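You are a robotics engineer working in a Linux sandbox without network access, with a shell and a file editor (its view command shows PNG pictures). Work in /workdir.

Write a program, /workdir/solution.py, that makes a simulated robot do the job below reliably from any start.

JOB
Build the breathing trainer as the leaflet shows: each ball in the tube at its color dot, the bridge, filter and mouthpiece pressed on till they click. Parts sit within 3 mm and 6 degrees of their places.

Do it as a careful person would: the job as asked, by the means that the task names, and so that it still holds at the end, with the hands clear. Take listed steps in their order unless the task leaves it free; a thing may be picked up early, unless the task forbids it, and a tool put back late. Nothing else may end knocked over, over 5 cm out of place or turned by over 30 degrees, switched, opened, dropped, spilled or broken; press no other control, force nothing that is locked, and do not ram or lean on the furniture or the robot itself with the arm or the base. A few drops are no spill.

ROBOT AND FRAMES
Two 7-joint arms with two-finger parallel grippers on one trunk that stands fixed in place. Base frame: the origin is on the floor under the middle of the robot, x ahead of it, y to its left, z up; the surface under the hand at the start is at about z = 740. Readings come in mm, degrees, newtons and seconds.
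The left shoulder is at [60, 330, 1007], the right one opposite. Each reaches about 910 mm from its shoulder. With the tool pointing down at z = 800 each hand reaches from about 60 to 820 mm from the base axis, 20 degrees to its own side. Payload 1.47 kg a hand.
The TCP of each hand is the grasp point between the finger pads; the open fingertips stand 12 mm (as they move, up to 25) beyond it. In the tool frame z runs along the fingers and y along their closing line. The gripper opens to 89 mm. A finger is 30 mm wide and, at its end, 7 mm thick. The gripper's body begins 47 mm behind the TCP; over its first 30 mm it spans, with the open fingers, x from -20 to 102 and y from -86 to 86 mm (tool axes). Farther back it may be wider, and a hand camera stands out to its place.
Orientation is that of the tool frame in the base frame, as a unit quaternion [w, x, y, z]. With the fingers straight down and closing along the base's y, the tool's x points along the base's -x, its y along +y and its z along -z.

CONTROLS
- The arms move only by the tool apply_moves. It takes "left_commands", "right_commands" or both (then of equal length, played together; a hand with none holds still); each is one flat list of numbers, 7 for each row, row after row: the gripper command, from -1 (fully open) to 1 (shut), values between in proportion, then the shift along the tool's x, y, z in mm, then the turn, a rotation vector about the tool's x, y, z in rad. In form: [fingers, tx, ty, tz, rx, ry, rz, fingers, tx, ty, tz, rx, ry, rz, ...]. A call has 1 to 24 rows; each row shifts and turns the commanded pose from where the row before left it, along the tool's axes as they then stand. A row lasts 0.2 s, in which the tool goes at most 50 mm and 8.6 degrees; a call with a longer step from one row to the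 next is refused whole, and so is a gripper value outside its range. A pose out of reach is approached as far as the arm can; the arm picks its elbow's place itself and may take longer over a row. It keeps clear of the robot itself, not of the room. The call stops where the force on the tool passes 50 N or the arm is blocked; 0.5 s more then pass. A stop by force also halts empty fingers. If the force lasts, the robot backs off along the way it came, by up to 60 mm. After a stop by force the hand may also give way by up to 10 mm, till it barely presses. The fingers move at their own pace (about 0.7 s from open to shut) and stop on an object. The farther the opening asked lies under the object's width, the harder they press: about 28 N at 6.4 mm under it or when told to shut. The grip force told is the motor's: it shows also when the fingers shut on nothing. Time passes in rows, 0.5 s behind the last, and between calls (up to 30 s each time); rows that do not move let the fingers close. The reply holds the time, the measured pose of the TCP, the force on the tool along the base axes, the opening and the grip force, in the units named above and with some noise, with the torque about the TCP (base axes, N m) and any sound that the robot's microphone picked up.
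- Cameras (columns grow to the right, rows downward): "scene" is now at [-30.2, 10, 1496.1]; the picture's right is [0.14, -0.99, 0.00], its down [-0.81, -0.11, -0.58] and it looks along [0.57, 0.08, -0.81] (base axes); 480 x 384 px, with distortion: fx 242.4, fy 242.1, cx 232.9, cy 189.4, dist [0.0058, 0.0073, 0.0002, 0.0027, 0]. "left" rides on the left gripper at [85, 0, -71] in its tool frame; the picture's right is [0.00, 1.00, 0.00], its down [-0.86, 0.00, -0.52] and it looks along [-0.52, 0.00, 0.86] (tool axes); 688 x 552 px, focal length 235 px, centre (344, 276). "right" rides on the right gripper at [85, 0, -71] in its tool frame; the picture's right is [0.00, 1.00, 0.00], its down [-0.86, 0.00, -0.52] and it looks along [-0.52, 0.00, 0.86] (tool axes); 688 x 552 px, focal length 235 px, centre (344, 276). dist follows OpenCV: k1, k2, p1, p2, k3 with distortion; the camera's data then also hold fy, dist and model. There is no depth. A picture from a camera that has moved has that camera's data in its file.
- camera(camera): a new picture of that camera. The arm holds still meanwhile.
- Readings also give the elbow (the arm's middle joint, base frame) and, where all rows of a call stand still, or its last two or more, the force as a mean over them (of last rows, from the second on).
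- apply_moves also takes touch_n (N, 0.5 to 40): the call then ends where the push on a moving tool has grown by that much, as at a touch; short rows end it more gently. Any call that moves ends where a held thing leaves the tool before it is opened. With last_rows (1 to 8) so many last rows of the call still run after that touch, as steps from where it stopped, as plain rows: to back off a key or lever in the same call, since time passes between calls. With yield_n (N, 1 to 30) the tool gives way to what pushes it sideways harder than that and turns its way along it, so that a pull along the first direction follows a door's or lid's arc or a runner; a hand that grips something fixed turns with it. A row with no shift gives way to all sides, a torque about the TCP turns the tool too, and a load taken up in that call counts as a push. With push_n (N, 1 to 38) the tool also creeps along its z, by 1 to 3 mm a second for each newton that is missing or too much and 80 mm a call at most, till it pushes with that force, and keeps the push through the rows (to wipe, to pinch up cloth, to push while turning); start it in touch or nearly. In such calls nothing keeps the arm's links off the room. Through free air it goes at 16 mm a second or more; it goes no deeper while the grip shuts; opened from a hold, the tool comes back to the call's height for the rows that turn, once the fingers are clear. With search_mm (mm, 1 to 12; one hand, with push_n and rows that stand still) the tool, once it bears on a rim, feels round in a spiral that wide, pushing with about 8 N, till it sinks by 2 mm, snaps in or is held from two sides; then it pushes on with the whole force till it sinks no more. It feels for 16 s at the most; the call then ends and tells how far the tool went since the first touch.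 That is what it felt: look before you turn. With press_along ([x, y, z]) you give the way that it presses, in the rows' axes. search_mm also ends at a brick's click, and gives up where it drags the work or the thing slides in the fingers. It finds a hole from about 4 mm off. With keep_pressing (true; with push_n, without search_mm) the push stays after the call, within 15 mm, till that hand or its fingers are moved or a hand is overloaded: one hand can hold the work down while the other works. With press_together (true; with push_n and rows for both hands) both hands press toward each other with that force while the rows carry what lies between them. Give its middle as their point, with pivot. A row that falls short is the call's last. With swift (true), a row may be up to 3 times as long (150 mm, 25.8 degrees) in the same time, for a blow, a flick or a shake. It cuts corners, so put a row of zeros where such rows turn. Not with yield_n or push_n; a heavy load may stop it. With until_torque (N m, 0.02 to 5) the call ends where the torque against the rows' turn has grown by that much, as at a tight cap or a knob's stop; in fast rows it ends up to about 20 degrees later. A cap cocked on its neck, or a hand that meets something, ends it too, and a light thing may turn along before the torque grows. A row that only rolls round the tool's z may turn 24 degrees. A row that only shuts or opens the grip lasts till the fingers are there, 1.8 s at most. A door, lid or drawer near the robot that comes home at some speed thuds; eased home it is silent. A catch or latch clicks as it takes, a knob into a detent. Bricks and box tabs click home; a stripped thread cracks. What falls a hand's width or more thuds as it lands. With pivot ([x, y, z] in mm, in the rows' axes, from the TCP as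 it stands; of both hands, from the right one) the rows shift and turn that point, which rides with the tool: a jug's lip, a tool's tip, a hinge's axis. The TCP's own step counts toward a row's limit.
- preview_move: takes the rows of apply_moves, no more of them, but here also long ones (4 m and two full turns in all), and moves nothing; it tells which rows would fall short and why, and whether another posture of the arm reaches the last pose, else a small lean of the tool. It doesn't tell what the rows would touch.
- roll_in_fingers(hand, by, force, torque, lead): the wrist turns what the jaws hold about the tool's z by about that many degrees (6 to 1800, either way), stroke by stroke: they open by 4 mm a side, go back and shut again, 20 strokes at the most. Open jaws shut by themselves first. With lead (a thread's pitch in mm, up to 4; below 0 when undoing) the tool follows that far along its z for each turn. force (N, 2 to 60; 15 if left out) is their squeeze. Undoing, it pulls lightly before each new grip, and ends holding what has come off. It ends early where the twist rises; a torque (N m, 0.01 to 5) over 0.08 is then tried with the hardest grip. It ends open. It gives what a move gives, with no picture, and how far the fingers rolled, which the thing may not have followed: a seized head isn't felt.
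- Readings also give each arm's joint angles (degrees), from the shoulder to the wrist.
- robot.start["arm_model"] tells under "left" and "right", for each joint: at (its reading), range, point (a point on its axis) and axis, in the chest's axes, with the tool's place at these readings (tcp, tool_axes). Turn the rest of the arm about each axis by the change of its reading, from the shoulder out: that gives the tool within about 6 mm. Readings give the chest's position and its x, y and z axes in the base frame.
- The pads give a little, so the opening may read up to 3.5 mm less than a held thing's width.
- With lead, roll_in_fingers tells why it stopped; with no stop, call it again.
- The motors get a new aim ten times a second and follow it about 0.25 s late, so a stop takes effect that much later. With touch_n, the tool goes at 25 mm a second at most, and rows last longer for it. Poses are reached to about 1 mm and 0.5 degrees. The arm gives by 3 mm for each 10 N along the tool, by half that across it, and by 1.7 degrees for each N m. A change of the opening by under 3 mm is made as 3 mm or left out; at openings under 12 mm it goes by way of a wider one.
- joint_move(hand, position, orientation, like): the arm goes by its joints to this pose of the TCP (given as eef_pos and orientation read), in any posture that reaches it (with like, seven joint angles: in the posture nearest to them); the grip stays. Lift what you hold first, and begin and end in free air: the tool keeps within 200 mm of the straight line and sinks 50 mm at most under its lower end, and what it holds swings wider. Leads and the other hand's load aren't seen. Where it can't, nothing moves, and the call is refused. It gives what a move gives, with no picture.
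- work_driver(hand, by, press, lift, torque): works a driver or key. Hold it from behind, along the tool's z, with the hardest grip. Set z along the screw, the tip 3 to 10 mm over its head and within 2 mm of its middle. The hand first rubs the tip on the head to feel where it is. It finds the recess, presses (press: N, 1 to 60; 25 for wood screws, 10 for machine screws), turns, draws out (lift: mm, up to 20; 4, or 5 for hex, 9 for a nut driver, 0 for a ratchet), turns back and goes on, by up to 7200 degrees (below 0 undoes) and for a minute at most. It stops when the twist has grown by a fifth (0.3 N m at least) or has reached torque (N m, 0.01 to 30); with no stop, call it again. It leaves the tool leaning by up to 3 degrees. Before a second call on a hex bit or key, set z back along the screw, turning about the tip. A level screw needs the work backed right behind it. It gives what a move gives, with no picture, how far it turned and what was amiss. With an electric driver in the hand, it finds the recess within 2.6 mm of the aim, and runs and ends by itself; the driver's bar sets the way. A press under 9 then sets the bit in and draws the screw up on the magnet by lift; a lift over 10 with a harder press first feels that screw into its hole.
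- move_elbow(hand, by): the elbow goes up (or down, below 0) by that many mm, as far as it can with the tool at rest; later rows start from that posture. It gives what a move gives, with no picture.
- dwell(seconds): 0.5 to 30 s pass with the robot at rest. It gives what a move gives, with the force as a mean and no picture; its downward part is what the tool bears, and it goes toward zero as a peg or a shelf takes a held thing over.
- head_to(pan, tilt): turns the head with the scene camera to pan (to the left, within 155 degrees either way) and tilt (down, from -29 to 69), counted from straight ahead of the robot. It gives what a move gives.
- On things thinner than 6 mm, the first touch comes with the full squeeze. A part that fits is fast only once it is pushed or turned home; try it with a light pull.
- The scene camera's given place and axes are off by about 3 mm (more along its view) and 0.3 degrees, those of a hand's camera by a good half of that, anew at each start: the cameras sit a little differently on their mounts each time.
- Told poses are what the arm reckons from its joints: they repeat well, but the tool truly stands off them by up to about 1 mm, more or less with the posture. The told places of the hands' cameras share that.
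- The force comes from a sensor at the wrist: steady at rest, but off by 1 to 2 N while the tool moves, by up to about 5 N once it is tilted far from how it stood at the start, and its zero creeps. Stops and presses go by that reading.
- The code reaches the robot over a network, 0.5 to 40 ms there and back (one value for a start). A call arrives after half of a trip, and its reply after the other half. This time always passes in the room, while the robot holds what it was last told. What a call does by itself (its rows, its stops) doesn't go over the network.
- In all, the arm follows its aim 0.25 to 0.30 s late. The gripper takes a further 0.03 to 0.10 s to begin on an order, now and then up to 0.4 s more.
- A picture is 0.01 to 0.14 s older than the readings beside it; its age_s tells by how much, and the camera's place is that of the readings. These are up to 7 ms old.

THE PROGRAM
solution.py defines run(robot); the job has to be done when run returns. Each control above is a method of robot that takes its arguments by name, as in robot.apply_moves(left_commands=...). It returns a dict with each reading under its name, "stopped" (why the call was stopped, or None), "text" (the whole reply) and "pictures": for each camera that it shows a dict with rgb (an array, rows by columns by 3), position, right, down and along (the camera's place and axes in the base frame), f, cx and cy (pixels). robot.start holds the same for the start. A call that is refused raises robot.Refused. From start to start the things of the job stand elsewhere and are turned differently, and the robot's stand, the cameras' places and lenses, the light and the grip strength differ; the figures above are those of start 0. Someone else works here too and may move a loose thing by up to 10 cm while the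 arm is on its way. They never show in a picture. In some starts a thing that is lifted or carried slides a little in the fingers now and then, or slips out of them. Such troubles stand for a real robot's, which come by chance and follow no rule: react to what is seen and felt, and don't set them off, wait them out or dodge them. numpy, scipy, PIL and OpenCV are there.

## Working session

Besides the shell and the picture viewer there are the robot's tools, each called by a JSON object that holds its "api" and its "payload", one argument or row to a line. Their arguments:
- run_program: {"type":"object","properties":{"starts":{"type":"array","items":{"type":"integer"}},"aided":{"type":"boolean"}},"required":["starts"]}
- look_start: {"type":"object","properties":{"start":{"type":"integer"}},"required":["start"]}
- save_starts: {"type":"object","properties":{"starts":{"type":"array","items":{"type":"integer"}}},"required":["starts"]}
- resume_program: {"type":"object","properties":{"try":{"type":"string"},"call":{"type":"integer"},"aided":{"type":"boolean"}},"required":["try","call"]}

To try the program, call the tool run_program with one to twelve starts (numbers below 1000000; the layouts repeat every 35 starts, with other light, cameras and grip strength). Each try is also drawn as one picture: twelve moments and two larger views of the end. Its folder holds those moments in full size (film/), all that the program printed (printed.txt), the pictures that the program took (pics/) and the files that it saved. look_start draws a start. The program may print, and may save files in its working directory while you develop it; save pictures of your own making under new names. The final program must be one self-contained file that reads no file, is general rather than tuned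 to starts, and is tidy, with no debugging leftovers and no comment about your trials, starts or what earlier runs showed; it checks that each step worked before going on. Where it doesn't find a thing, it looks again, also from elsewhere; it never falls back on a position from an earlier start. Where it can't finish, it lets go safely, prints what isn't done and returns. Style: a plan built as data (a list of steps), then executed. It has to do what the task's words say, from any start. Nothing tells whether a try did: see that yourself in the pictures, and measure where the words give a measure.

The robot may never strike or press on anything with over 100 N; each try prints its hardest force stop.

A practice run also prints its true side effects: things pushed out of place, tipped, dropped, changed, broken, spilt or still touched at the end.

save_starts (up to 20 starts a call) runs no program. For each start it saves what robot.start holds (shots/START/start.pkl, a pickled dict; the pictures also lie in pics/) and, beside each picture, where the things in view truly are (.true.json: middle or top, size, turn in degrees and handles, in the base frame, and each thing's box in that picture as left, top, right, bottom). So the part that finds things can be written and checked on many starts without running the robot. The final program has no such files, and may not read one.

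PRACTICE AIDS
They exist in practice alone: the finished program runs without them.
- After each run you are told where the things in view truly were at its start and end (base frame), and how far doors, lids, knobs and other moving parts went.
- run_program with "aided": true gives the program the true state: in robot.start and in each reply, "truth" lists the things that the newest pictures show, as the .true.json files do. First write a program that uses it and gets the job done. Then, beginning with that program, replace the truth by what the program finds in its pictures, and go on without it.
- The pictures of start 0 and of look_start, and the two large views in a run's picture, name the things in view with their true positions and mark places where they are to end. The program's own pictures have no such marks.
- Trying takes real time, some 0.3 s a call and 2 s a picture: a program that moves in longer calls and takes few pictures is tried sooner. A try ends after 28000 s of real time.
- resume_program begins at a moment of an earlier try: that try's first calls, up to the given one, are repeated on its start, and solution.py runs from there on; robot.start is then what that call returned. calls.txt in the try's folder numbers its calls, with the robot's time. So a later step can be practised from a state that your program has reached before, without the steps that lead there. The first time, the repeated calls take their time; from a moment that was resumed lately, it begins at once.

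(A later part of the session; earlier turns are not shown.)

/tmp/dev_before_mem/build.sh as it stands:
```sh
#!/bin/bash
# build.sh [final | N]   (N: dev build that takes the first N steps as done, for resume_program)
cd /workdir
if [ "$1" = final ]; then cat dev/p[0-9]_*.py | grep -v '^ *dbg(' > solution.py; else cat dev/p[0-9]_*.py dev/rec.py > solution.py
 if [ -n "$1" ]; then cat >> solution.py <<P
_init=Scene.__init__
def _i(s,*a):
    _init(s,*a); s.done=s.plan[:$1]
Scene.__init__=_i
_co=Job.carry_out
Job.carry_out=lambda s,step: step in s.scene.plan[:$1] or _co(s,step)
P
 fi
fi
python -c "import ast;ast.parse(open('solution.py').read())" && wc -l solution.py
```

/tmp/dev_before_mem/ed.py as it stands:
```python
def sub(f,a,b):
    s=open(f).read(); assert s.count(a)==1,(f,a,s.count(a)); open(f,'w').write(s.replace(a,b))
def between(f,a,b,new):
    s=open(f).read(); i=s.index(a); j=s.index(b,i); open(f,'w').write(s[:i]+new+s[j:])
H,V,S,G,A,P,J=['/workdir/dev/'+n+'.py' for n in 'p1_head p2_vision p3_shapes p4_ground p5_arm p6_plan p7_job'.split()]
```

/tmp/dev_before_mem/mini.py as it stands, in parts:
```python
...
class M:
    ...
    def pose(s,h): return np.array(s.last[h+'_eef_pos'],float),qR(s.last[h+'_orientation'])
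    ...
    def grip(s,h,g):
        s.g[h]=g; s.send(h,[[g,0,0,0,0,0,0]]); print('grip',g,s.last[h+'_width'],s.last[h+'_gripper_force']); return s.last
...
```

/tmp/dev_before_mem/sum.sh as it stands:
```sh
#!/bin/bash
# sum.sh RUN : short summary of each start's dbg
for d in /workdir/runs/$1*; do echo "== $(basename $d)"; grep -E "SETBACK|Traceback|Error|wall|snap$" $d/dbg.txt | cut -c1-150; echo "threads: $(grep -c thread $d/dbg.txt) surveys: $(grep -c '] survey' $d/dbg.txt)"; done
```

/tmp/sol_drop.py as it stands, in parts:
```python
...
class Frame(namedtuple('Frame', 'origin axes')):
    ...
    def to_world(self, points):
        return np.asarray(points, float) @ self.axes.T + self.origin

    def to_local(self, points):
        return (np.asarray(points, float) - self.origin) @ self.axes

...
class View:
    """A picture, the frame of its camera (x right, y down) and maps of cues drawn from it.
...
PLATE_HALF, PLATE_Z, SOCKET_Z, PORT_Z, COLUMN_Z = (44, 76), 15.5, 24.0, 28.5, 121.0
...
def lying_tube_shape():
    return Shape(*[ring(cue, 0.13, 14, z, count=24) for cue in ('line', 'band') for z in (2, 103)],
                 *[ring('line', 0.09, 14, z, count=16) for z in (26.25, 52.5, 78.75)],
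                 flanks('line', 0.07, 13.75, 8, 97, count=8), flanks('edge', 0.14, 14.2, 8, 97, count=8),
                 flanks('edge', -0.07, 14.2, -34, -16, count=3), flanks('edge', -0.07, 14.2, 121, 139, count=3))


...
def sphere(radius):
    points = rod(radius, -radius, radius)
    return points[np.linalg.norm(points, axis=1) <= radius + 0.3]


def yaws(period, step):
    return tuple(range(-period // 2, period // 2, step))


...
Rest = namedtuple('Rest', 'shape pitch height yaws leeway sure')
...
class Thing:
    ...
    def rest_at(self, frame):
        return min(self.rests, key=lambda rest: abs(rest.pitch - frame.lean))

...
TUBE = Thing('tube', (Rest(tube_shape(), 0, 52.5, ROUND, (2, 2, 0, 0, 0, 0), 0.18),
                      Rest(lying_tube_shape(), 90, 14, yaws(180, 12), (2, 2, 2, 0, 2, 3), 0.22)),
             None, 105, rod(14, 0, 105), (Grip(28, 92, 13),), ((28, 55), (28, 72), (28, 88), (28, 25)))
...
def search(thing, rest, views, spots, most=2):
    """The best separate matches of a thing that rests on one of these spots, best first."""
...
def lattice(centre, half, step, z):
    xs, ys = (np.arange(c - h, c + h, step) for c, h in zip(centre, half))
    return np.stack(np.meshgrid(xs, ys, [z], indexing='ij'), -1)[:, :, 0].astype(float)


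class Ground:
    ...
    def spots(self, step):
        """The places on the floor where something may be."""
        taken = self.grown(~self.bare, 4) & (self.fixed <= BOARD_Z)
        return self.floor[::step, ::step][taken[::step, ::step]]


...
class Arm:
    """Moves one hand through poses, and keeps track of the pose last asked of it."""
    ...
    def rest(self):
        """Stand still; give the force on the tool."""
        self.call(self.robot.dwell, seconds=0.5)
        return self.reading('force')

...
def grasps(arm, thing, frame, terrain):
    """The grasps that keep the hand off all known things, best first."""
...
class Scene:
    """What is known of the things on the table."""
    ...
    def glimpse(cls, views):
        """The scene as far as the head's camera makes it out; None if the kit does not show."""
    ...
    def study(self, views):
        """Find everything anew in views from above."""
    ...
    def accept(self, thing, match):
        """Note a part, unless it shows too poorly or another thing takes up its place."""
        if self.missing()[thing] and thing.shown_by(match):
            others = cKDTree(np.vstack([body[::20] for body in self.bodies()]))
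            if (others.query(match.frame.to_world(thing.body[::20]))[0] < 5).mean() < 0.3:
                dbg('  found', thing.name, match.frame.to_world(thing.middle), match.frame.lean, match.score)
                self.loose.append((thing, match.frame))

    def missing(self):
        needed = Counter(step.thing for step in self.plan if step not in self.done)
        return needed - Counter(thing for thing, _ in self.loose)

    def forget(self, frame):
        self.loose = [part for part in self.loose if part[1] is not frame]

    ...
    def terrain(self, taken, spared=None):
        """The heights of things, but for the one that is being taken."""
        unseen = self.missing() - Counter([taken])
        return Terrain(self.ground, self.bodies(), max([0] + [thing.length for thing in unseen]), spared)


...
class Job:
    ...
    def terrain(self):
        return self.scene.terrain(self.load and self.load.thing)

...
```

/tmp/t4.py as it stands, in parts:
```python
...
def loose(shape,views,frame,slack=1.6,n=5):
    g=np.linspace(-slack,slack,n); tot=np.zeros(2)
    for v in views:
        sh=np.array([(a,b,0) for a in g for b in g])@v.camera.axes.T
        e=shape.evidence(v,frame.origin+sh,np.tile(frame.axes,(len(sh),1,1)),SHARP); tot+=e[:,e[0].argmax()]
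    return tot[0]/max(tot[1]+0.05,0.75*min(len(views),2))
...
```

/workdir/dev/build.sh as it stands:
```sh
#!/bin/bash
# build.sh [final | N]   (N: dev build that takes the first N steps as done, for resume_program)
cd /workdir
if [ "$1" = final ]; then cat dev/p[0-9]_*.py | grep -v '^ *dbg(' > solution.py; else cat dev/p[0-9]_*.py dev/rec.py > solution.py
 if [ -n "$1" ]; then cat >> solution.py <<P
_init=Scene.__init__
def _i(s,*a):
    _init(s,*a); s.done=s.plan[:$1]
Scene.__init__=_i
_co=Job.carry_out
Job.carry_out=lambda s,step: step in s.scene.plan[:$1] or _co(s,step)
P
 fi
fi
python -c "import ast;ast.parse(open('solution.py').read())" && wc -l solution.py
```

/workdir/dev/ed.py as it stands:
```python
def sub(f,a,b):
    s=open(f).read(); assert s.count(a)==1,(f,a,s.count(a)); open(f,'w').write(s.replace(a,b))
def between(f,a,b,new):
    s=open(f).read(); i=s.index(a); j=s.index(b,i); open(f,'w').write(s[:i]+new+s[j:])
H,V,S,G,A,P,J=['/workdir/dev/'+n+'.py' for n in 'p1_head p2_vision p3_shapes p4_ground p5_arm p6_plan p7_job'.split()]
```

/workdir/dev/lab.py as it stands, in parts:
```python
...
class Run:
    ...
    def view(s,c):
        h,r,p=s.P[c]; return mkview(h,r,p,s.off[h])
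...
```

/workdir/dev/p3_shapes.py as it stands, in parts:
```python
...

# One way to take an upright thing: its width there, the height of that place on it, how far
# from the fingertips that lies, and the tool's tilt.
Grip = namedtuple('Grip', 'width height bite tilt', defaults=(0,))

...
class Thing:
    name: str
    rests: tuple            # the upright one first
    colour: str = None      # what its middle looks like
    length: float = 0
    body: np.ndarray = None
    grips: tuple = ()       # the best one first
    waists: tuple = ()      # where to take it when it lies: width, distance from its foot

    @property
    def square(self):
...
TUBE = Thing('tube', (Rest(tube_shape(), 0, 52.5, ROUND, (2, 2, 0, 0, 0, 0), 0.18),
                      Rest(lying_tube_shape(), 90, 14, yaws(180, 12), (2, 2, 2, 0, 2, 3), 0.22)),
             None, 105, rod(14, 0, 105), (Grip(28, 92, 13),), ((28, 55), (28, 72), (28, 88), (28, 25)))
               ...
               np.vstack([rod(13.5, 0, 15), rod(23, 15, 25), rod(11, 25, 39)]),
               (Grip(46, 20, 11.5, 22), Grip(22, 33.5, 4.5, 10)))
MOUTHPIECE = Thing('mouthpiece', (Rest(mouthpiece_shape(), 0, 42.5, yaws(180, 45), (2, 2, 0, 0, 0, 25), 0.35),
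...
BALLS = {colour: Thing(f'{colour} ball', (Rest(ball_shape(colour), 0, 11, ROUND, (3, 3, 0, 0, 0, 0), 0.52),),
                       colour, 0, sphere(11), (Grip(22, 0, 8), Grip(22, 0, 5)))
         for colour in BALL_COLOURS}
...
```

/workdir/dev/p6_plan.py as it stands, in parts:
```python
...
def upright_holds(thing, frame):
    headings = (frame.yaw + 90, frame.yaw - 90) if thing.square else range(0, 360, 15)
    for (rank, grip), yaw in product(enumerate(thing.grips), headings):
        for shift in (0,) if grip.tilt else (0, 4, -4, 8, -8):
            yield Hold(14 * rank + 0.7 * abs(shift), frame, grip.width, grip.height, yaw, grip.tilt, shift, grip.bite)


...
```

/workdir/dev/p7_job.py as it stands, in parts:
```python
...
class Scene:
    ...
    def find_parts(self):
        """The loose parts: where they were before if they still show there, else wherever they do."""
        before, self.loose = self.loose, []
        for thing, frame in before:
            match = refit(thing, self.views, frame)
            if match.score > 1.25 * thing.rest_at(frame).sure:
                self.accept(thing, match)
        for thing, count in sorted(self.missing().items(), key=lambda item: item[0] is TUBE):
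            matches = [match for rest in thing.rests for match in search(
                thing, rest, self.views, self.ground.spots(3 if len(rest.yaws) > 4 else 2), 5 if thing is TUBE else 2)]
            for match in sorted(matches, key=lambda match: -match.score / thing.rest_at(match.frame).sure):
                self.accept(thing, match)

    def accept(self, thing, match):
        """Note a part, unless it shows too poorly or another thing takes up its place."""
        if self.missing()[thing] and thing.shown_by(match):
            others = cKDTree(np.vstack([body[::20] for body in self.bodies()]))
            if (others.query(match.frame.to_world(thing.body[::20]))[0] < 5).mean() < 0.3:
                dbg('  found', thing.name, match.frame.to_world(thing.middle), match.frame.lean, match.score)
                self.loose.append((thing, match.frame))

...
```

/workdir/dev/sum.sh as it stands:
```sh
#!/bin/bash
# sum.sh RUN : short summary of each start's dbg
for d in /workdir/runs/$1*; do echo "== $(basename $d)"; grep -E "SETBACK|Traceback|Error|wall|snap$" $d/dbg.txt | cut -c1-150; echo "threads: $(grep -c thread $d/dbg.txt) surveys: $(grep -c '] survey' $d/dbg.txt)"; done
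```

View /tmp/m.png

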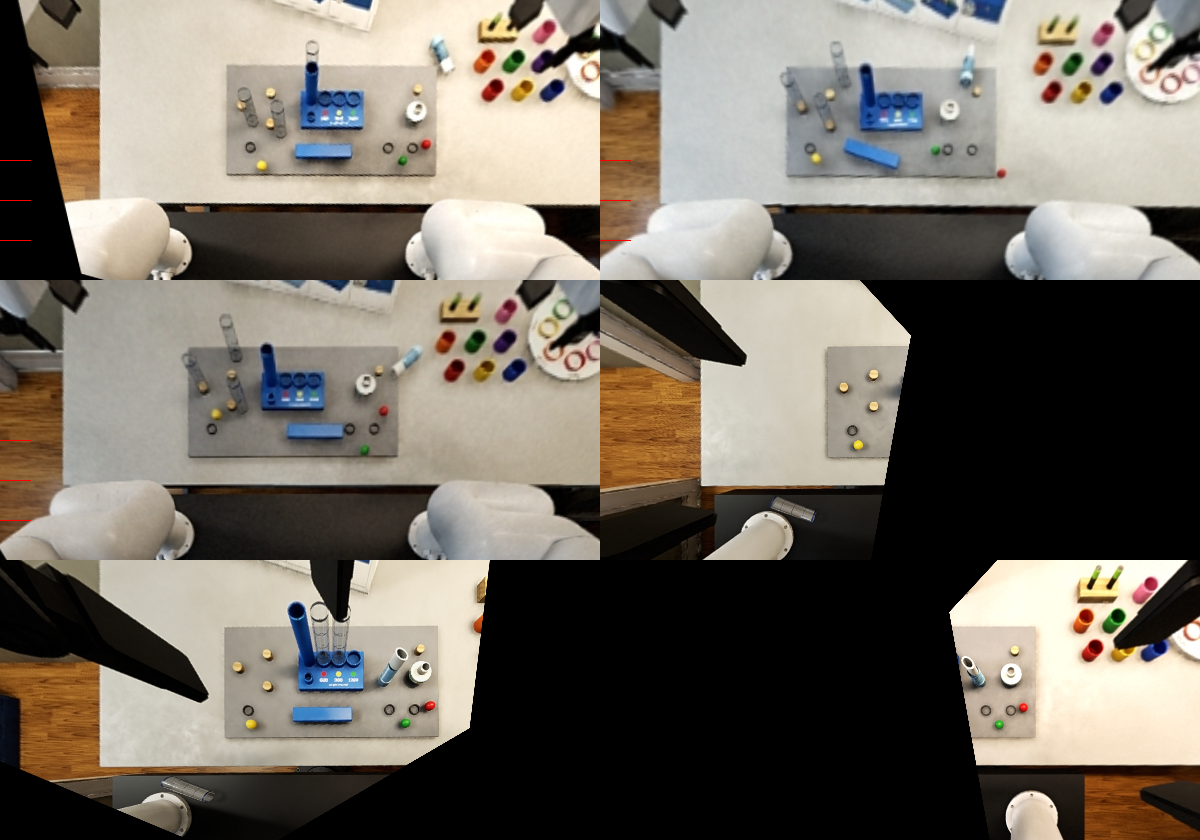

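```bash
cd /workdir/dev && python - <<'E'
from ed import *
sub(S,'''                      Rest(lying_tube_shape(), 90, 14, yaws(180, 12), (2, 2, 2, 0, 2, 3), 0.22)),''','''                      Rest(lying_tube_shape(), 90, 14, yaws(180, 12), (2, 2, 2, 0, 2, 3), 0.22),
                      Rest(lying_tube_shape(), 79, 24, yaws(360, 12), (2, 2, 4, 0, 4, 3), 0.22)),''')
sub(S,"rests: tuple            # the upright one first","rests: tuple            # upright, on its side, with one end propped up")
between(J,"        for thing, count in sorted(self.missing()","    def accept(",'''        plate = self.base.to_world(lattice((0, 0), PLATE_HALF, 4, PLATE_Z))
        for thing in sorted(self.missing(), key=lambda thing: thing is TUBE):
            self.seek(thing, thing.rests[:2])
            self.seek(thing, thing.rests[2:])
            self.seek(thing, thing.rests[:2], plate)

    def seek(self, thing, rests, spots=None):
        """Search for a part that is missing, on these spots or else on the floor."""
        if self.missing()[thing]:
            matches = [match for rest in rests for match in search(
                thing, rest, self.views, self.ground.spots(3 if len(rest.yaws) > 4 else 2) if spots is None else spots,
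                5 if thing is TUBE else 2)]
            for match in sorted(matches, key=lambda match: -match.score / thing.rest_at(match.frame).sure):
                self.accept(thing, match)

''')
E
cd ..; cat > dev/lost.py <<'E'
# lost.py RUN from to ndone : replay surveys offline with the first ndone steps done (or a list of step indices)
from lab import *
import time,sys,lab
def go(key,a,b,done):
    R=Run(key)
    c=[c for c in R.P if R.P[c][0]=='scene'][0]; p=R.P[c][2]
    sc=Scene.glimpse([View(p,p['position'])]); sc.done=[sc.plan[i] for i in done]
    cs=[c for c in R.P if a<=c<=b and R.P[c][0]!='scene']; views=[]; out=[]
    lab.dbg=lambda *a: out.append(a) if a[0]=='  found' else None
    for i in range(0,len(cs),4):
        views+=[R.view(c) for c in cs[i:i+4]]; out.clear()
        t=time.process_time(); sc.study(views); print(key,b,len(views),'views',round(time.process_time()-t),'s',[(o[1],np.round(o[2]).astype(int).tolist(),round(o[3]),round(o[4],2)) for o in out if W in o[1]],'missing',[t.name for t in sc.missing()],flush=True)
if __name__=='__main__':
    W=sys.argv[1]
    for spec in sys.argv[2:]:
        k,a,b,d=spec.split(':'); go(k,int(a),int(b),[int(x) for x in d])
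E
grep -n -E "SETBACK|DROP" runs/026_start30[013]/dbg.txt | grep -E "not to be seen" | cut -c1-110 | awk -F: '{k=$1 $3; gsub(/\[[0-9]+\]/,"",k); if(!(k in s)){s[k]=1; print}}'; (dev/py dev/lost.py tube 026_start301:260:320:01 026_start305:148:208:0 > /tmp/a.txt &  dev/py dev/lost.py tube 026_start303:295:355:01 026_start300:289:349:01 > /tmp/b.txt; wait); cat /tmp/a.txt /tmp/b.txt
```

```text
runs/026_start300/dbg.txt:170:[287] SETBACK the tube is not to be seen
runs/026_start300/dbg.txt:344:[574] SETBACK the yellow ball is not to be seen
runs/026_start300/dbg.txt:438:[757] SETBACK the bridge is not to be seen
runs/026_start301/dbg.txt:158:[258] SETBACK the tube is not to be seen
runs/026_start301/dbg.txt:374:[617] SETBACK the green ball is not to be seen
runs/026_start301/dbg.txt:504:[874] SETBACK the filter is not to be seen
runs/026_start303/dbg.txt:174:[293] SETBACK the tube is not to be seen
runs/026_start303/dbg.txt:311:[517] SETBACK the red ball is not to be seen
runs/026_start303/dbg.txt:404:[674] SETBACK the yellow ball is not to be seen
runs/026_start303/dbg.txt:556:[968] SETBACK the filter is not to be seen
runs/026_start303/dbg.txt:596:[1064] SETBACK the mouthpiece is not to be seen
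026_start301 320 4 views 27 s [('tube', [241, 24, 768], 72, 0.27)] missing []
026_start301 320 8 views 37 s [('tube', [241, 24, 768], 72, 0.28)] missing []
026_start301 320 12 views 3 s [('tube', [241, 24, 768], 72, 0.32)] missing []
026_start305 208 4 views 26 s [] missing ['tube']
026_start305 208 8 views 44 s [] missing ['tube']
026_start305 208 12 views 64 s [] missing ['tube']
026_start303 355 4 views 28 s [('tube', [321, -28, 771], 82, 0.25)] missing []
026_start303 355 8 views 36 s [('tube', [321, -28, 771], 80, 0.26)] missing []
026_start303 355 12 views 54 s [('tube', [321, -28, 771], 80, 0.25)] missing []
026_start300 349 4 views 29 s [] missing ['tube']
026_start300 349 8 views 44 s [] missing ['tube']
026_start300 349 12 views 65 s [] missing ['tube']
```

```bash
cd /workdir
sed -n '/def find_parts/,/def missing/p' dev/p7_job.py; (dev/py dev/lost.py ball 026_start300:514:574:0123 026_start305:525:585:0123 > /tmp/a.txt &  dev/py dev/lost.py ball 026_start303:614:674:0123 026_start301:557:617:01234 > /tmp/b.txt; wait); cat /tmp/a.txt /tmp/b.txt
```

```text
    def find_parts(self):
        """The loose parts: where they were before if they still show there, else wherever they do."""
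        before, self.loose = self.loose, []
        for thing, frame in before:
            match = refit(thing, self.views, frame)
            if match.score > 1.25 * thing.rest_at(frame).sure:
                self.accept(thing, match)
        plate = self.base.to_world(lattice((0, 0), PLATE_HALF, 4, PLATE_Z))
        for thing in sorted(self.missing(), key=lambda thing: thing is TUBE):
            self.seek(thing, thing.rests[:2])
            self.seek(thing, thing.rests[2:])
            self.seek(thing, thing.rests[:2], plate)

    def seek(self, thing, rests, spots=None):
        """Search for a part that is missing, on these spots or else on the floor."""
        if self.missing()[thing]:
            matches = [match for rest in rests for match in search(
                thing, rest, self.views, self.ground.spots(3 if len(rest.yaws) > 4 else 2) if spots is None else spots,
                5 if thing is TUBE else 2)]
            for match in sorted(matches, key=lambda match: -match.score / thing.rest_at(match.frame).sure):
                self.accept(thing, match)

    def accept(self, thing, match):
        """Note a part, unless it shows too poorly or another thing takes up its place."""
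        if self.missing()[thing] and thing.shown_by(match):
            others = cKDTree(np.vstack([body[::20] for body in self.bodies()]))
            if (others.query(match.frame.to_world(thing.body[::20]))[0] < 5).mean() < 0.3:
                dbg('  found', thing.name, match.frame.to_world(thing.middle), match.frame.lean, match.score)
                self.loose.append((thing, match.frame))

    def missing(self):
026_start300 574 4 views 7 s [('yellow ball', [389, -98, 776], 0, 0.75), ('green ball', [285, -252, 760], 0, 0.82)] missing []
026_start300 574 8 views 2 s [('yellow ball', [389, -98, 776], 0, 0.75), ('green ball', [285, -252, 760], 0, 0.82)] missing []
026_start300 574 12 views 2 s [('yellow ball', [389, -98, 776], 0, 0.76), ('green ball', [285, -252, 760], 0, 0.83)] missing []
026_start305 585 4 views 7 s [('yellow ball', [390, -92, 776], 0, 0.74), ('green ball', [346, -289, 760], 0, 0.79)] missing []
026_start305 585 8 views 4 s [('yellow ball', [390, -92, 776], 0, 0.75), ('green ball', [346, -288, 760], 0, 0.81)] missing []
026_start305 585 12 views 2 s [('yellow ball', [390, -91, 776], 0, 0.78), ('green ball', [347, -288, 760], 0, 0.81)] missing []
026_start303 674 4 views 9 s [('yellow ball', [386, 10, 776], 0, 0.8), ('green ball', [314, -89, 760], 0, 0.81)] missing []
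026_start303 674 8 views 2 s [('yellow ball', [386, 10, 776], 0, 0.78), ('green ball', [314, -90, 760], 0, 0.76)] missing []
026_start303 674 12 views 2 s [('yellow ball', [386, 10, 776], 0, 0.8), ('green ball', [314, -89, 760], 0, 0.79)] missing []
026_start301 617 4 views 7 s [('green ball', [394, -32, 776], 0, 0.75)] missing []
026_start301 617 8 views 2 s [('green ball', [394, -32, 776], 0, 0.76)] missing []
026_start301 617 12 views 2 s [('green ball', [394, -32, 776], 0, 0.74)] missing []
```

```bash
cd /workdir/dev && python - <<'E'
from ed import *
sub(S,'''# One way to take an upright thing: its width there, the height of that place on it, how far
# from the fingertips that lies, and the tool's tilt.
Grip = namedtuple('Grip', 'width height bite tilt', defaults=(0,))''','''# One way to take an upright thing: its width there, the height of that place on it, how far
# from the fingertips that lies, the tool's tilt, and how far off the pads' middle it may lie.
Grip = namedtuple('Grip', 'width height bite tilt shifts', defaults=(0, (0, 4, -4, 8, -8)))''')
sub(S,"(Grip(46, 20, 11.5, 22), Grip(22, 33.5, 4.5, 10)))","(Grip(46, 20, 11.5, 22, (0,)), Grip(22, 33.5, 4.5, 10, (0,))))")
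sub(S,"colour, 0, sphere(11), (Grip(22, 0, 8), Grip(22, 0, 5)))","colour, 0, sphere(11), (Grip(22, 0, 8), Grip(22, 0, 5), Grip(22, 0, 6.5, 18, (4, 8))))")
sub(P,"for shift in (0,) if grip.tilt else (0, 4, -4, 8, -8):","for shift in grip.shifts:")
E
cd ..; cat > /tmp/gb.py <<'E'
from lab import *
class RB: start={}
for key,a,b,done in (('026_start300',514,535,'0123'),('026_start305',525,546,'0123'),('026_start303',614,635,'0123'),('026_start301',557,578,'01234'),('026_start301',478,499,'0123')):
    R=Run(key); c=[c for c in R.P if R.P[c][0]=='scene'][0]; p=R.P[c][2]
    sc=Scene.glimpse([View(p,p['position'])]); sc.done=[sc.plan[int(i)] for i in done]
    sc.study([R.view(c) for c in R.P if a<=c<=b])
    for th,fr in list(sc.loose):
        loc=sc.base.to_local(fr.origin)
        if 'ball' in th.name and abs(loc[0])<70 and abs(loc[1])<100:
            sc.forget(fr); T=sc.terrain(th,fr.to_world(th.body)); sc.loose.append((th,fr))
            for n in ('left','right'):
                G=grasps(Arm(RB,n),th,fr,T)
                print(key,th.name,loc,n,len(G),[(round(g.cost),round(g.pose.yaw),g.pose.tilt,g.opening,g.contact[0]) for g in G[:3]])
E
dev/py /tmp/gb.py | sed 's/np.float64//g'
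```

```text
026_start300 yellow ball [-19.57 -18.77  26.5 ] left 24 [(10, 0, 0, 38, (-8.0)), (13, 0, 0, 30, (-8.0)), (17, 180, 0, 38, (8.0))]
026_start300 yellow ball [-19.57 -18.77  26.5 ] right 22 [(10, 0, 0, 38, (-8.0)), (13, 0, 0, 30, (-8.0)), (17, -180, 0, 38, (8.0))]
026_start305 yellow ball [-19.88 -13.32  26.5 ] left 26 [(10, 0, 0, 38, (-8.0)), (13, 0, 0, 30, (-8.0)), (17, 180, 0, 38, (8.0))]
026_start305 yellow ball [-19.88 -13.32  26.5 ] right 24 [(10, 0, 0, 38, (-8.0)), (13, 0, 0, 30, (-8.0)), (17, -180, 0, 38, (8.0))]
026_start303 yellow ball [-21.94  -9.97  26.5 ] left 25 [(10, 0, 0, 38, (-8.0)), (13, 0, 0, 30, (-8.0)), (15, 0, 0, 38, (-4.0))]
026_start303 yellow ball [-21.94  -9.97  26.5 ] right 26 [(10, 0, 0, 38, (-8.0)), (13, 0, 0, 30, (-8.0)), (15, 0, 0, 38, (-4.0))]
026_start301 green ball [-13.62 -51.77  26.5 ] left 3 [(42, 0, 18, 38, (4.0)), (44, 0, 18, 30, (4.0)), (61, 0, 18, 30, (8.0))]
026_start301 green ball [-13.62 -51.77  26.5 ] right 3 [(42, 0, 18, 38, (4.0)), (45, 0, 18, 30, (4.0)), (61, 0, 18, 30, (8.0))]
026_start301 yellow ball [-36.99  87.79  11.  ] left 0 []
026_start301 yellow ball [-36.99  87.79  11.  ] right 0 []
```

```bash
cd /workdir && dev/build.sh
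```

```text
1729 solution.py
```

{"api": "run_program", "payload": {
  "starts": [245,246,247,248,249,250,251,252,253,274]
}}

```text
start 245: the program ran to its end; ended at 459 s after 343 calls; force stops 0; side effects: none; picture: runs/027_start245/film.png
truly, at the start (base frame, mm): air tube middle [621.0, 177.0, 801.0], turned 4.0 degrees; float ball middle [449.0, -146.0, 760.0], turned -169.0 degrees; air tube middle [520.0, 240.0, 801.0], turned -90.0 degrees; float ball middle [441.0, 233.0, 760.0], turned 74.0 degrees; air tube middle [504.0, 161.0, 801.0], turned 31.0 degrees; float ball middle [356.0, -40.0, 760.0], turned -176.0 degrees; top bridge middle [414.0, 82.0, 759.0], turned 82.0 degrees; air filter middle [519.0, -105.0, 768.0], turned 35.0 degrees; hose mouthpiece middle [590.0, -151.0, 762.0], turned -86.0 degrees; trainer base middle [508.0, 20.0, 809.0], turned -90.0 degrees; trainer kit board middle [490.0, 20.0, 750.0], turned -90.0 degrees
truly, at the end (base frame, mm): air tube middle [529.0, 1.0, 817.0], turned 17.0 degrees; float ball middle [530.0, 35.0, 776.0], turned -122.0 degrees; air tube middle [530.0, -33.0, 817.0], turned -90.0 degrees; float ball middle [530.0, 2.0, 776.0], turned 44.0 degrees; air tube middle [529.0, 35.0, 817.0], turned 60.0 degrees; float ball middle [530.0, -32.0, 776.0], turned -116.0 degrees; top bridge middle [529.0, 18.0, 873.0], turned 90.0 degrees; air filter middle [485.0, 69.0, 785.0], turned -70.0 degrees; hose mouthpiece middle [484.0, 71.0, 833.0], turned 91.0 degrees; day cup middle [560.0, -374.0, 755.0], turned -90.0 degrees; day cup middle [560.0, -447.0, 755.0], turned -90.0 degrees; day cup middle [560.0, -520.0, 755.0], turned -90.0 degrees; day cup middle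 [630.0, -353.0, 755.0], turned -90.0 degrees; day cup middle [630.0, -425.0, 755.0], turned -90.0 degrees; day cup middle [630.0, -497.0, 755.0], turned -90.0 degrees

start 246: the program ran to its end; ended at 454 s after 345 calls; force stops 0; side effects: none; picture: runs/027_start246/film.png
truly, at the start (base frame, mm): air tube middle [454.0, 241.0, 801.0], turned -141.0 degrees; float ball middle [215.0, -108.0, 751.0], turned 139.0 degrees; air tube middle [402.0, 323.0, 801.0], turned -161.0 degrees; float ball middle [340.0, 332.0, 760.0], turned 158.0 degrees; air tube middle [379.0, 244.0, 801.0], turned -8.0 degrees; float ball middle [240.0, -6.0, 751.0], turned -37.0 degrees; top bridge middle [310.0, 120.0, 759.0], turned 81.0 degrees; air filter middle [405.0, -20.0, 768.0], turned -90.0 degrees; hose mouthpiece middle [500.0, -52.0, 762.0], turned 55.0 degrees; trainer base middle [408.0, 120.0, 809.0], turned -90.0 degrees; trainer kit board middle [390.0, 120.0, 750.0], turned -90.0 degrees; breathing trainer leaflet middle [706.0, 42.0, 873.0], turned -105.0 degrees; day cup middle [530.0, -253.0, 755.0], turned -90.0 degrees; day cup middle [460.0, -274.0, 755.0], turned -90.0 degrees; timer battery middle [610.0, -267.0, 769.0], turned -90.0 degrees; battery block middle [610.0, -290.0, 749.0], turned -90.0 degrees
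truly, at the end (base frame, mm): air tube middle [431.0, 106.0, 817.0], turned -140.0 degrees; float ball middle [430.0, 140.0, 776.0], turned 156.0 degrees; air tube middle [431.0, 72.0, 818.0], turned -160.0 degrees; float ball middle [430.0, 107.0, 776.0], turned 128.0 degrees; air tube middle [431.0, 139.0, 817.0], turned 22.0 degrees; float ball middle [432.0, 72.0, 776.0], turned -38.0 degrees; top bridge middle [431.0, 123.0, 873.0], turned 90.0 degrees; air filter middle [386.0, 173.0, 785.0], turned -89.0 degrees; hose mouthpiece middle [386.0, 174.0, 833.0], turned -90.0 degrees; day cup middle [460.0, -347.0, 755.0], turned -90.0 degrees; day cup middle [460.0, -420.0, 755.0], turned -90.0 degrees; day cup middle [460.0, -274.0, 755.0], turned -90.0 degrees; day cup middle [530.0, -325.0, 755.0], turned -90.0 degrees; day cup middle [530.0, -397.0, 755.0], turned -90.0 degrees; day cup middle [530.0, -253.0, 755.0], turned -90.0 degrees; trainer base middle [411.0, 122.0, 809.0], turned -89.0 degrees

start 247: the program ran to its end; ended at 462 s after 366 calls; force stops 0; side effects: none; picture: runs/027_start247/film.png
truly, at the start (base frame, mm): air tube middle [534.0, 66.0, 801.0], turned -135.0 degrees; float ball middle [337.0, -203.0, 760.0], turned 123.0 degrees; air tube middle [470.0, 190.0, 801.0], turned -90.0 degrees; float ball middle [326.0, 166.0, 760.0], turned -104.0 degrees; air tube middle [430.0, 83.0, 801.0], turned 88.0 degrees; float ball middle [291.0, -112.0, 751.0], turned 63.0 degrees; top bridge middle [351.0, 36.0, 759.0], turned -100.0 degrees; air filter middle [410.0, -160.0, 768.0], turned -166.0 degrees; hose mouthpiece middle [533.0, -205.0, 762.0], turned 110.0 degrees; trainer base middle [458.0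, -30.0, 809.0], turned -90.0 degrees; trainer kit board middle [440.0, -30.0, 750.0], turned -90.0 degrees; day cup middle [510.0, -424.0, 755.0], turned -90.0 degrees; day cup middle [580.0, -403.0, 755.0], turned -90.0 degrees; timer battery middle [660.0, -417.0, 769.0], turned -90.0 degrees
truly, at the end (base frame, mm): air tube middle [481.0, -49.0, 817.0], turned -120.0 degrees; air tube middle [481.0, -82.0, 817.0], turned -76.0 degrees; float ball middle [481.0, -49.0, 776.0], turned -136.0 degrees; air tube middle [481.0, -14.0, 817.0], turned 113.0 degrees; float ball middle [481.0, -83.0, 776.0], turned 62.0 degrees; top bridge middle [481.0, -32.0, 873.0], turned -90.0 degrees; air filter middle [437.0, 20.0, 785.0], turned -151.0 degrees; hose mouthpiece middle [438.0, 20.0, 833.0], turned -91.0 degrees; day cup middle [510.0, -424.0, 755.0], turned -90.0 degrees; day cup middle [510.0, -497.0, 755.0], turned -90.0 degrees; day cup middle [580.0, -403.0, 755.0], turned -90.0 degrees; day cup middle [580.0, -475.0, 755.0], turned -90.0 degrees; day cup middle [510.0, -570.0, 755.0], turned -90.0 degrees; day cup middle [580.0, -547.0, 755.0], turned -90.0 degrees; timer battery middle [660.0, -417.0, 769.0], turned -90.0 degrees; timer battery middle [660.0, -463.0, 769.0], turned -90.0 degrees

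start 248: the program ran to its end; ended at 400 s after 325 calls; force stops 0; side effects: none; picture: runs/027_start248/film.png
truly, at the start (base frame, mm): air tube middle [529.0, 156.0, 801.0], turned -138.0 degrees; float ball middle [336.0, -169.0, 760.0], turned -144.0 degrees; air tube middle [470.0, 240.0, 801.0], turned -90.0 degrees; float ball middle [365.0, 255.0, 760.0], turned -81.0 degrees; air tube middle [425.0, 170.0, 801.0], turned -90.0 degrees; float ball middle [310.0, -16.0, 760.0], turned -87.0 degrees; top bridge middle [355.0, 40.0, 759.0], turned -90.0 degrees; air filter middle [455.0, -120.0, 768.0], turned -90.0 degrees; hose mouthpiece middle [510.0, -190.0, 791.0], turned -90.0 degrees; trainer base middle [458.0, 20.0, 809.0], turned -90.0 degrees; trainer kit board middle [440.0, 20.0, 750.0], turned -90.0 degrees; day cup middle [510.0, -374.0, 755.0], turned -90.0 degrees
truly, at the end (base frame, mm): air tube middle [481.0, 37.0, 817.0], turned -110.0 degrees; air tube middle [481.0, -32.0, 817.0], turned -89.0 degrees; air tube middle [481.0, 3.0, 817.0], turned -71.0 degrees; top bridge middle [481.0, 20.0, 873.0], turned -90.0 degrees; air filter middle [438.0, 71.0, 785.0], turned -90.0 degrees; hose mouthpiece middle [437.0, 72.0, 833.0], turned -92.0 degrees; day cup middle [510.0, -374.0, 755.0], turned -90.0 degrees; day cup middle [510.0, -447.0, 755.0], turned -90.0 degrees; day cup middle [510.0, -520.0, 755.0], turned -90.0 degrees; day cup middle [580.0, -353.0, 755.0], turned -90.0 degrees; day cup middle [580.0, -425.0, 755.0], turned -90.0 degrees; day cup middle [580.0, -497.0, 755.0], turned -90.0 degrees; timer battery middle [660.0, -367.0, 769.0], turned -90.0 degrees; timer battery middle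 [660.0, -413.0, 769.0], turned -90.0 degrees; battery block middle [660.0, -390.0, 749.0], turned -90.0 degrees; day cup middle [653.0, -500.0, 755.0], turned -90.0 degrees

start 249: the program ran to its end; ended at 496 s after 381 calls; force stops 0; side effects: none; picture: runs/027_start249/film.png
truly, at the start (base frame, mm): air tube middle [490.0, 251.0, 801.0], turned 17.0 degrees; float ball middle [285.0, -132.0, 760.0], turned -137.0 degrees; air tube middle [420.0, 340.0, 801.0], turned -90.0 degrees; float ball middle [241.0, 289.0, 751.0], turned -154.0 degrees; air tube middle [375.0, 270.0, 801.0], turned -90.0 degrees; float ball middle [241.0, -45.0, 751.0], turned 1.0 degrees; top bridge middle [300.0, 172.0, 759.0], turned 71.0 degrees; air filter middle [374.0, 0.0, 768.0], turned -90.0 degrees; hose mouthpiece middle [427.0, -96.0, 762.0], turned -58.0 degrees; trainer base middle [408.0, 120.0, 809.0], turned -90.0 degrees; trainer kit board middle [390.0, 120.0, 750.0], turned -90.0 degrees; breathing trainer leaflet middle [725.0, 75.0, 873.0], turned -77.0 degrees; day cup middle [530.0, -253.0, 755.0], turned -90.0 degrees; day cup middle [460.0, -274.0, 755.0], turned -90.0 degrees; timer battery middle [610.0, -267.0, 769.0], turned -90.0 degrees
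truly, at the end (base frame, mm): air tube middle [429.0, 104.0, 817.0], turned 19.0 degrees; float ball middle [429.0, 139.0, 776.0], turned -75.0 degrees; air tube middle [429.0, 70.0, 817.0], turned -83.0 degrees; air tube middle [428.0, 138.0, 817.0], turned -75.0 degrees; top bridge middle [429.0, 121.0, 873.0], turned 91.0 degrees; air filter middle [384.0, 171.0, 785.0], turned -165.0 degrees; hose mouthpiece middle [384.0, 172.0, 833.0], turned 90.0 degrees; day cup middle [460.0, -347.0, 755.0], turned -90.0 degrees; day cup middle [460.0, -420.0, 755.0], turned -90.0 degrees; day cup middle [460.0, -274.0, 755.0], turned -90.0 degrees; day cup middle [530.0, -325.0, 755.0], turned -90.0 degrees; day cup middle [530.0, -397.0, 755.0], turned -90.0 degrees; day cup middle [530.0, -253.0, 755.0], turned -90.0 degrees; trainer base middle [409.0, 121.0, 809.0], turned -89.0 degrees; timer battery middle [610.0, -313.0, 769.0], turned -90.0 degrees; trainer kit board middle [390.0, 120.0, 750.0], turned -90.0 degrees

start 250: the program ran to its end; ended at 470 s after 365 calls; force stops 0; side effects: none; picture: runs/027_start250/film.png
truly, at the start (base frame, mm): air tube middle [480.0, 218.0, 801.0], turned 146.0 degrees; float ball middle [342.0, -111.0, 760.0], turned 162.0 degrees; air tube middle [420.0, 290.0, 801.0], turned -90.0 degrees; float ball middle [328.0, 241.0, 760.0], turned 21.0 degrees; air tube middle [375.0, 220.0, 801.0], turned -90.0 degrees; float ball middle [335.0, -53.0, 760.0], turned -99.0 degrees; top bridge middle [275.0, 64.0, 759.0], turned 123.0 degrees; air filter middle [401.0, -61.0, 768.0], turned -100.0 degrees; hose mouthpiece middle [533.0, -193.0, 759.0], turned -106.0 degrees; trainer base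 middle [408.0, 70.0, 809.0], turned -90.0 degrees; trainer kit board middle [390.0, 70.0, 750.0], turned -90.0 degrees; day cup middle [460.0, -324.0, 755.0], turned -90.0 degrees; day cup middle [530.0, -303.0, 755.0], turned -90.0 degrees
truly, at the end (base frame, mm): air tube middle [428.0, 55.0, 817.0], turned 160.0 degrees; float ball middle [429.0, 90.0, 776.0], turned 163.0 degrees; air tube middle [428.0, 21.0, 817.0], turned -92.0 degrees; float ball middle [429.0, 55.0, 776.0], turned -98.0 degrees; air tube middle [429.0, 89.0, 817.0], turned -60.0 degrees; float ball middle [429.0, 22.0, 776.0], turned 18.0 degrees; top bridge middle [429.0, 72.0, 873.0], turned 90.0 degrees; air filter middle [385.0, 123.0, 785.0], turned -100.0 degrees; hose mouthpiece middle [385.0, 124.0, 833.0], turned -88.0 degrees; day cup middle [460.0, -397.0, 755.0], turned -90.0 degrees; day cup middle [460.0, -324.0, 755.0], turned -90.0 degrees; day cup middle [460.0, -470.0, 755.0], turned -90.0 degrees; day cup middle [530.0, -375.0, 755.0], turned -90.0 degrees; day cup middle [530.0, -303.0, 755.0], turned -90.0 degrees; day cup middle [530.0, -447.0, 755.0], turned -90.0 degrees; timer battery middle [610.0, -363.0, 769.0], turned -90.0 degrees

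start 251: the program ran to its end; ended at 486 s after 379 calls; force stops 0; side effects: none; picture: runs/027_start251/film.png
truly, at the start (base frame, mm): air tube middle [518.0, 192.0, 801.0], turned 93.0 degrees; float ball middle [241.0, -141.0, 751.0], turned -10.0 degrees; air tube middle [420.0, 240.0, 801.0], turned -90.0 degrees; float ball middle [348.0, 223.0, 760.0], turned -176.0 degrees; air tube middle [375.0, 170.0, 801.0], turned -90.0 degrees; float ball middle [350.0, -120.0, 760.0], turned -94.0 degrees; top bridge middle [283.0, 103.0, 759.0], turned 52.0 degrees; air filter middle [405.0, -120.0, 768.0], turned -90.0 degrees; hose mouthpiece middle [466.0, -234.0, 761.0], turned 164.0 degrees; trainer base middle [408.0, 20.0, 809.0], turned -90.0 degrees; trainer kit board middle [390.0, 20.0, 750.0], turned -90.0 degrees; breathing trainer leaflet middle [734.0, 149.0, 873.0], turned -75.0 degrees
truly, at the end (base frame, mm): air tube middle [430.0, 2.0, 817.0], turned 107.0 degrees; float ball middle [431.0, 36.0, 776.0], turned -9.0 degrees; air tube middle [430.0, -32.0, 818.0], turned -90.0 degrees; float ball middle [430.0, 3.0, 776.0], turned 169.0 degrees; air tube middle [431.0, 36.0, 817.0], turned -60.0 degrees; float ball middle [431.0, -32.0, 776.0], turned -93.0 degrees; top bridge middle [430.0, 19.0, 873.0], turned 90.0 degrees; air filter middle [386.0, 70.0, 785.0], turned 166.0 degrees; hose mouthpiece middle [386.0, 70.0, 834.0], turned -89.0 degrees; day cup middle [460.0, -374.0, 755.0], turned -90.0 degrees; day cup middle [460.0, -447.0, 755.0], turned -90.0 degrees; day cup middle [530.0, -353.0, 755.0], turned -90.0 degrees; day cup middle [530.0, -425.0, 755.0], turned -90.0 degrees; day cup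 middle [460.0, -520.0, 755.0], turned -90.0 degrees; day cup middle [530.0, -497.0, 755.0], turned -90.0 degrees; timer battery middle [610.0, -367.0, 769.0], turned -90.0 degrees
filter on the port: something is in the way of the right hand

start 252: the program ran to its end; ended at 481 s after 375 calls; force stops 0; side effects: none; picture: runs/027_start252/film.png
truly, at the start (base frame, mm): air tube middle [485.0, 222.0, 801.0], turned -7.0 degrees; float ball middle [261.0, -113.0, 760.0], turned 110.0 degrees; air tube middle [389.0, 282.0, 801.0], turned -94.0 degrees; float ball middle [314.0, 303.0, 760.0], turned -113.0 degrees; air tube middle [348.0, 223.0, 801.0], turned -171.0 degrees; float ball middle [242.0, -61.0, 751.0], turned -175.0 degrees; top bridge middle [281.0, 38.0, 759.0], turned 38.0 degrees; air filter middle [405.0, -70.0, 768.0], turned -90.0 degrees; hose mouthpiece middle [509.0, -147.0, 762.0], turned 114.0 degrees; trainer base middle [408.0, 70.0, 809.0], turned -90.0 degrees; trainer kit board middle [390.0, 70.0, 750.0], turned -90.0 degrees; breathing trainer leaflet middle [753.0, 35.0, 873.0], turned -81.0 degrees; day cup middle [530.0, -303.0, 755.0], turned -90.0 degrees; day cup middle [460.0, -324.0, 755.0], turned -90.0 degrees; timer battery middle [610.0, -317.0, 769.0], turned -90.0 degrees; battery block middle [610.0, -340.0, 749.0], turned -90.0 degrees
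truly, at the end (base frame, mm): air tube middle [429.0, 52.0, 817.0], turned 15.0 degrees; float ball middle [428.0, 86.0, 776.0], turned 156.0 degrees; air tube middle [428.0, 19.0, 817.0], turned -94.0 degrees; float ball middle [428.0, 54.0, 776.0], turned 142.0 degrees; air tube middle [429.0, 87.0, 817.0], turned -140.0 degrees; top bridge middle [428.0, 70.0, 873.0], turned 90.0 degrees; air filter middle [385.0, 121.0, 785.0], turned 165.0 degrees; hose mouthpiece middle [385.0, 122.0, 834.0], turned -90.0 degrees; day cup middle [460.0, -324.0, 755.0], turned -90.0 degrees; day cup middle [460.0, -397.0, 755.0], turned -90.0 degrees; day cup middle [460.0, -470.0, 755.0], turned -90.0 degrees; day cup middle [530.0, -375.0, 755.0], turned -90.0 degrees; day cup middle [530.0, -303.0, 755.0], turned -90.0 degrees; day cup middle [530.0, -447.0, 755.0], turned -90.0 degrees; timer battery middle [610.0, -363.0, 769.0], turned -90.0 degrees; timer battery middle [610.0, -317.0, 769.0], turned -90.0 degrees
tube at the yellow dot: the left arm stopped in row 4 (left hand): the held thing left the tool; the commanded pose is now the measured one

start 253: the program ran to its end; ended at 482 s after 377 calls; force stops 0; side effects: none; picture: runs/027_start253/film.png
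truly, at the start (base frame, mm): air tube middle [490.0, 47.0, 801.0], turned 27.0 degrees; float ball middle [391.0, -323.0, 760.0], turned 51.0 degrees; air tube middle [442.0, 127.0, 801.0], turned 102.0 degrees; float ball middle [368.0, 143.0, 760.0], turned -27.0 degrees; air tube middle [415.0, 47.0, 801.0], turned 78.0 degrees; float ball middle [399.0, -187.0, 760.0], turned 180.0 degrees; top bridge middle [355.0, -60.0, 759.0], turned -90.0 degrees; air filter middle [466.0, -196.0, 768.0], turned -3.0 degrees; hose mouthpiece middle [583.0, -234.0, 760.0], turned 61.0 degrees; trainer base middle [458.0, -80.0, 809.0], turned -90.0 degrees; trainer kit board middle [440.0, -80.0, 750.0], turned -90.0 degrees; day cup middle [510.0, -474.0, 755.0], turned -90.0 degrees; day cup middle [580.0, -453.0, 755.0], turned -90.0 degrees; timer battery middle [660.0, -467.0, 769.0], turned -90.0 degrees; day cup middle [510.0, -547.0, 755.0], turned -90.0 degrees; day cup middle [580.0, -525.0, 755.0], turned -90.0 degrees
truly, at the end (base frame, mm): air tube middle [480.0, -63.0, 817.0], turned 57.0 degrees; float ball middle [480.0, -63.0, 776.0], turned -174.0 degrees; air tube middle [480.0, -131.0, 817.0], turned 118.0 degrees; float ball middle [479.0, -98.0, 776.0], turned -118.0 degrees; air tube middle [479.0, -97.0, 817.0], turned 108.0 degrees; float ball middle [479.0, -131.0, 776.0], turned -88.0 degrees; top bridge middle [479.0, -80.0, 873.0], turned -90.0 degrees; air filter middle [435.0, -29.0, 785.0], turned -107.0 degrees; hose mouthpiece middle [435.0, -29.0, 834.0], turned 90.0 degrees; day cup middle [510.0, -474.0, 755.0], turned -90.0 degrees; day cup middle [510.0, -547.0, 755.0], turned -90.0 degrees; day cup middle [580.0, -453.0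, 755.0], turned -90.0 degrees; day cup middle [580.0, -525.0, 755.0], turned -90.0 degrees; trainer base middle [459.0, -80.0, 809.0], turned -90.0 degrees; trainer kit board middle [440.0, -80.0, 750.0], turned -90.0 degrees; day cup middle [510.0, -620.0, 755.0], turned -90.0 degrees

start 274: the program ran to its end; ended at 496 s after 381 calls; force stops 0; side effects: none; picture: runs/027_start274/film.png
truly, at the start (base frame, mm): air tube middle [670.0, 129.0, 801.0], turned 104.0 degrees; float ball middle [513.0, -221.0, 760.0], turned 82.0 degrees; air tube middle [620.0, 240.0, 801.0], turned -90.0 degrees; float ball middle [528.0, 258.0, 760.0], turned 143.0 degrees; air tube middle [575.0, 170.0, 801.0], turned -90.0 degrees; float ball middle [490.0, -148.0, 760.0], turned 56.0 degrees; top bridge middle [505.0, 40.0, 759.0], turned -90.0 degrees; air filter middle [605.0, -120.0, 768.0], turned -90.0 degrees; hose mouthpiece middle [689.0, -265.0, 753.0], turned -83.0 degrees; trainer base middle [608.0, 20.0, 809.0], turned -90.0 degrees; trainer kit board middle [590.0, 20.0, 750.0], turned -90.0 degrees; day cup middle [660.0, -374.0, 755.0], turned -90.0 degrees; day cup middle [730.0, -353.0, 755.0], turned -90.0 degrees
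truly, at the end (base frame, mm): air tube middle [630.0, 37.0, 817.0], turned 135.0 degrees; air tube middle [630.0, -32.0, 817.0], turned -91.0 degrees; air tube middle [630.0, 2.0, 817.0], turned -75.0 degrees; float ball middle [631.0, -32.0, 776.0], turned 99.0 degrees; top bridge middle [630.0, 20.0, 873.0], turned -90.0 degrees; air filter middle [586.0, 71.0, 785.0], turned 90.0 degrees; hose mouthpiece middle [586.0, 71.0, 834.0], turned -88.0 degrees; day cup middle [660.0, -374.0, 755.0], turned -90.0 degrees; day cup middle [660.0, -447.0, 755.0], turned -90.0 degrees
```

```bash
cd /workdir
cat dev/ends.py; dev/sum.sh 027 | grep -v snap$; grep -B6 -A22 SETBACK runs/027_start251/dbg.txt | cut -c1-200; dev/py dev/ends.py 027
```

```text
# ends.py RUN : for each start, the view that confirmed the last ball, cropped round the base
from lab import *
import re
ims=[];labs=[]
for d in sorted(glob.glob(f'/workdir/runs/{sys.argv[1]}_*')):
    R=Run(os.path.basename(d)); L=open(d+'/dbg.txt').read().splitlines()
    base=None;c=None
    for l in L:
        m=re.match(r'\[(\d+)\] base \[(.*?)\]',l)
        if m: base=vec(*map(float,m[2].split()))
        m=re.match(r'\[(\d+)\] seated (\w+) ball',l)
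        if m: c=int(m[1]);b=base
    v=R.view(c); uv=v.project(b+(5,-10,30))
    ims.append(overlay(v,[],centre=uv,size=160,sc=2)); labs.append(os.path.basename(d)[9:])
sheet(ims,4,labels=labs)
== 027_start245
[343] wall 554.84 cpu 40.81
threads: 6 surveys: 1
== 027_start246
[345] wall 556.25 cpu 39.98
threads: 6 surveys: 1
== 027_start247
[366] wall 578.64 cpu 39.41
threads: 9 surveys: 1
== 027_start248
[325] wall 478.43 cpu 36.17
threads: 6 surveys: 1
== 027_start249
[381] wall 630.76 cpu 40.94
threads: 12 surveys: 1
== 027_start250
[365] wall 563.18 cpu 42.47
threads: 6 surveys: 1
== 027_start251
[271] SETBACK something is in the way of the right hand
[379] wall 560.72 cpu 41.8
threads: 6 surveys: 2
== 027_start252
[93] SETBACK the left arm stopped in row 4 (left hand): the held thing left the tool; the commanded pose is now the measured one
[375] wall 563.14 cpu 52.64
threads: 6 surveys: 2
== 027_start253
[377] wall 584.55 cpu 44.5
threads: 6 surveys: 1
== 027_start274
[381] wall 586.32 cpu 43.16
threads: 6 surveys: 1
[261] travel left [ 350.  360. 1050.] 60 0 [  -9.4  -37.2    2.3  135.7    1.7   81.5 -127.7]
[263] grasp filter right cost 4.82 [ 400.77 -121.36  779.81] 0.0 22 54 [ 0.    0.   11.66] refused 0
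[265] travel right [ 400.77 -121.36  824.81] 0.0 22 [  -0.4   -6.3   32.4  155.9  -36.8   13.5 -112.7]
[267] hover filter [ 404.82 -120.97  768.5 ] 0.0 0.0 shift 0.5 score 0.57
[268] grasp filter right cost 1.65 [ 400.45 -120.97  779.81] 0.0 22 62 [ 0.    0.   11.66] refused 0
[270] travel right [ 400.45 -120.97  825.3 ] 0.0 22 [  -0.4   -6.3   32.1  155.9  -36.7   13.3 -113.1]
[271] SETBACK something is in the way of the right hand
[275] travel right [ 329.83  -91.09 1000.  ] -35.0 0 [  16.9  -24.9   21.6  133.9    9.3   69.3 -111.9]
[279] travel right [ 389.83 -241.09 1000.  ] -35.0 0 [   8.1  -26.3    5.7  136.5    2.9   69.8 -132.6]
[282] travel right [ 350. -360. 1050.] -60 0 [  -3.4  -37.1   -1.8  135.5   -1.2   81.7 -124.6]
[286] travel left [ 329.83  128.91 1000.  ] 35.0 0 [  10.2  -29.5   22.4  137.    11.3   71.3 -118.9]
[290] travel left [ 389.83  278.91 1000.  ] 35.0 0 [   1.6  -28.     6.1  137.6    2.9   70.1 -139. ]
[292] base [408.85  17.89 749.  ] -0.08 0.72
[292]   found mouthpiece [ 389.84 -205.3   791.5 ] 0.0 0.46
[292]   found filter [ 404.84 -121.36  768.5 ] 0.0 0.67
[292] survey [('mouthpiece', [390.0, -205.0, 792.0], 0), ('filter', [405.0, -121.0, 768.0], 0)]
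[293] travel left [ 350.  360. 1050.] 60 0 [  -8.5  -36.7    1.5  135.5    1.3   81.6 -127.5]
[295] grasp filter right cost 5.34 [ 405.97 -125.58  779.81] -255.0 22 62 [ 0.    0.   11.66] refused 0
[298] travel right [ 405.97 -125.58  824.81] -255.0 22 [-26.5   1.9  48.9 143.4  34.8  38.   69.1]
[300] hover filter [ 405.27 -121.13  768.5 ] 0.0 0.0 shift 0.49 score 0.61
[301] grasp filter right cost 3.17 [ 406.4  -125.35  779.81] -255.0 22 62 [ 0.    0.   11.66] refused 0
[303] travel right [ 406.4  -125.35  825.1 ] -255.0 22 [-26.5   1.9  48.8 143.4  34.8  37.9  69. ]
[305] closed 45.6 [ 0.6  -0.35 -0.01] [ 0.3 -1.6 -0.1]
[306] stance [np.float64(1.4246992735354667), np.float64(25.50672023544727), np.float64(7.257221789505367)]
[308] travel right [375.06  68.93 917.36] -0.08 22.0 [-20.6  34.5  89.2 122.  -63.8  64.8 -80.7]
[311] in hand filter foot off [-0.13  0.06  0.39] turn [-0.07 -0.03 -0.  ] score 0.45 0.46 w 45.6 
[311] base [410.   17.6 749. ] 0.18 0.69
[314] in hand filter foot off [-0.5  -0.06 -0.07] turn [-0.04  0.6  -0.  ] score 0.41 0.41 w 45.6 
[314] base [410.25  17.35 749.  ] 0.19 0.63
```

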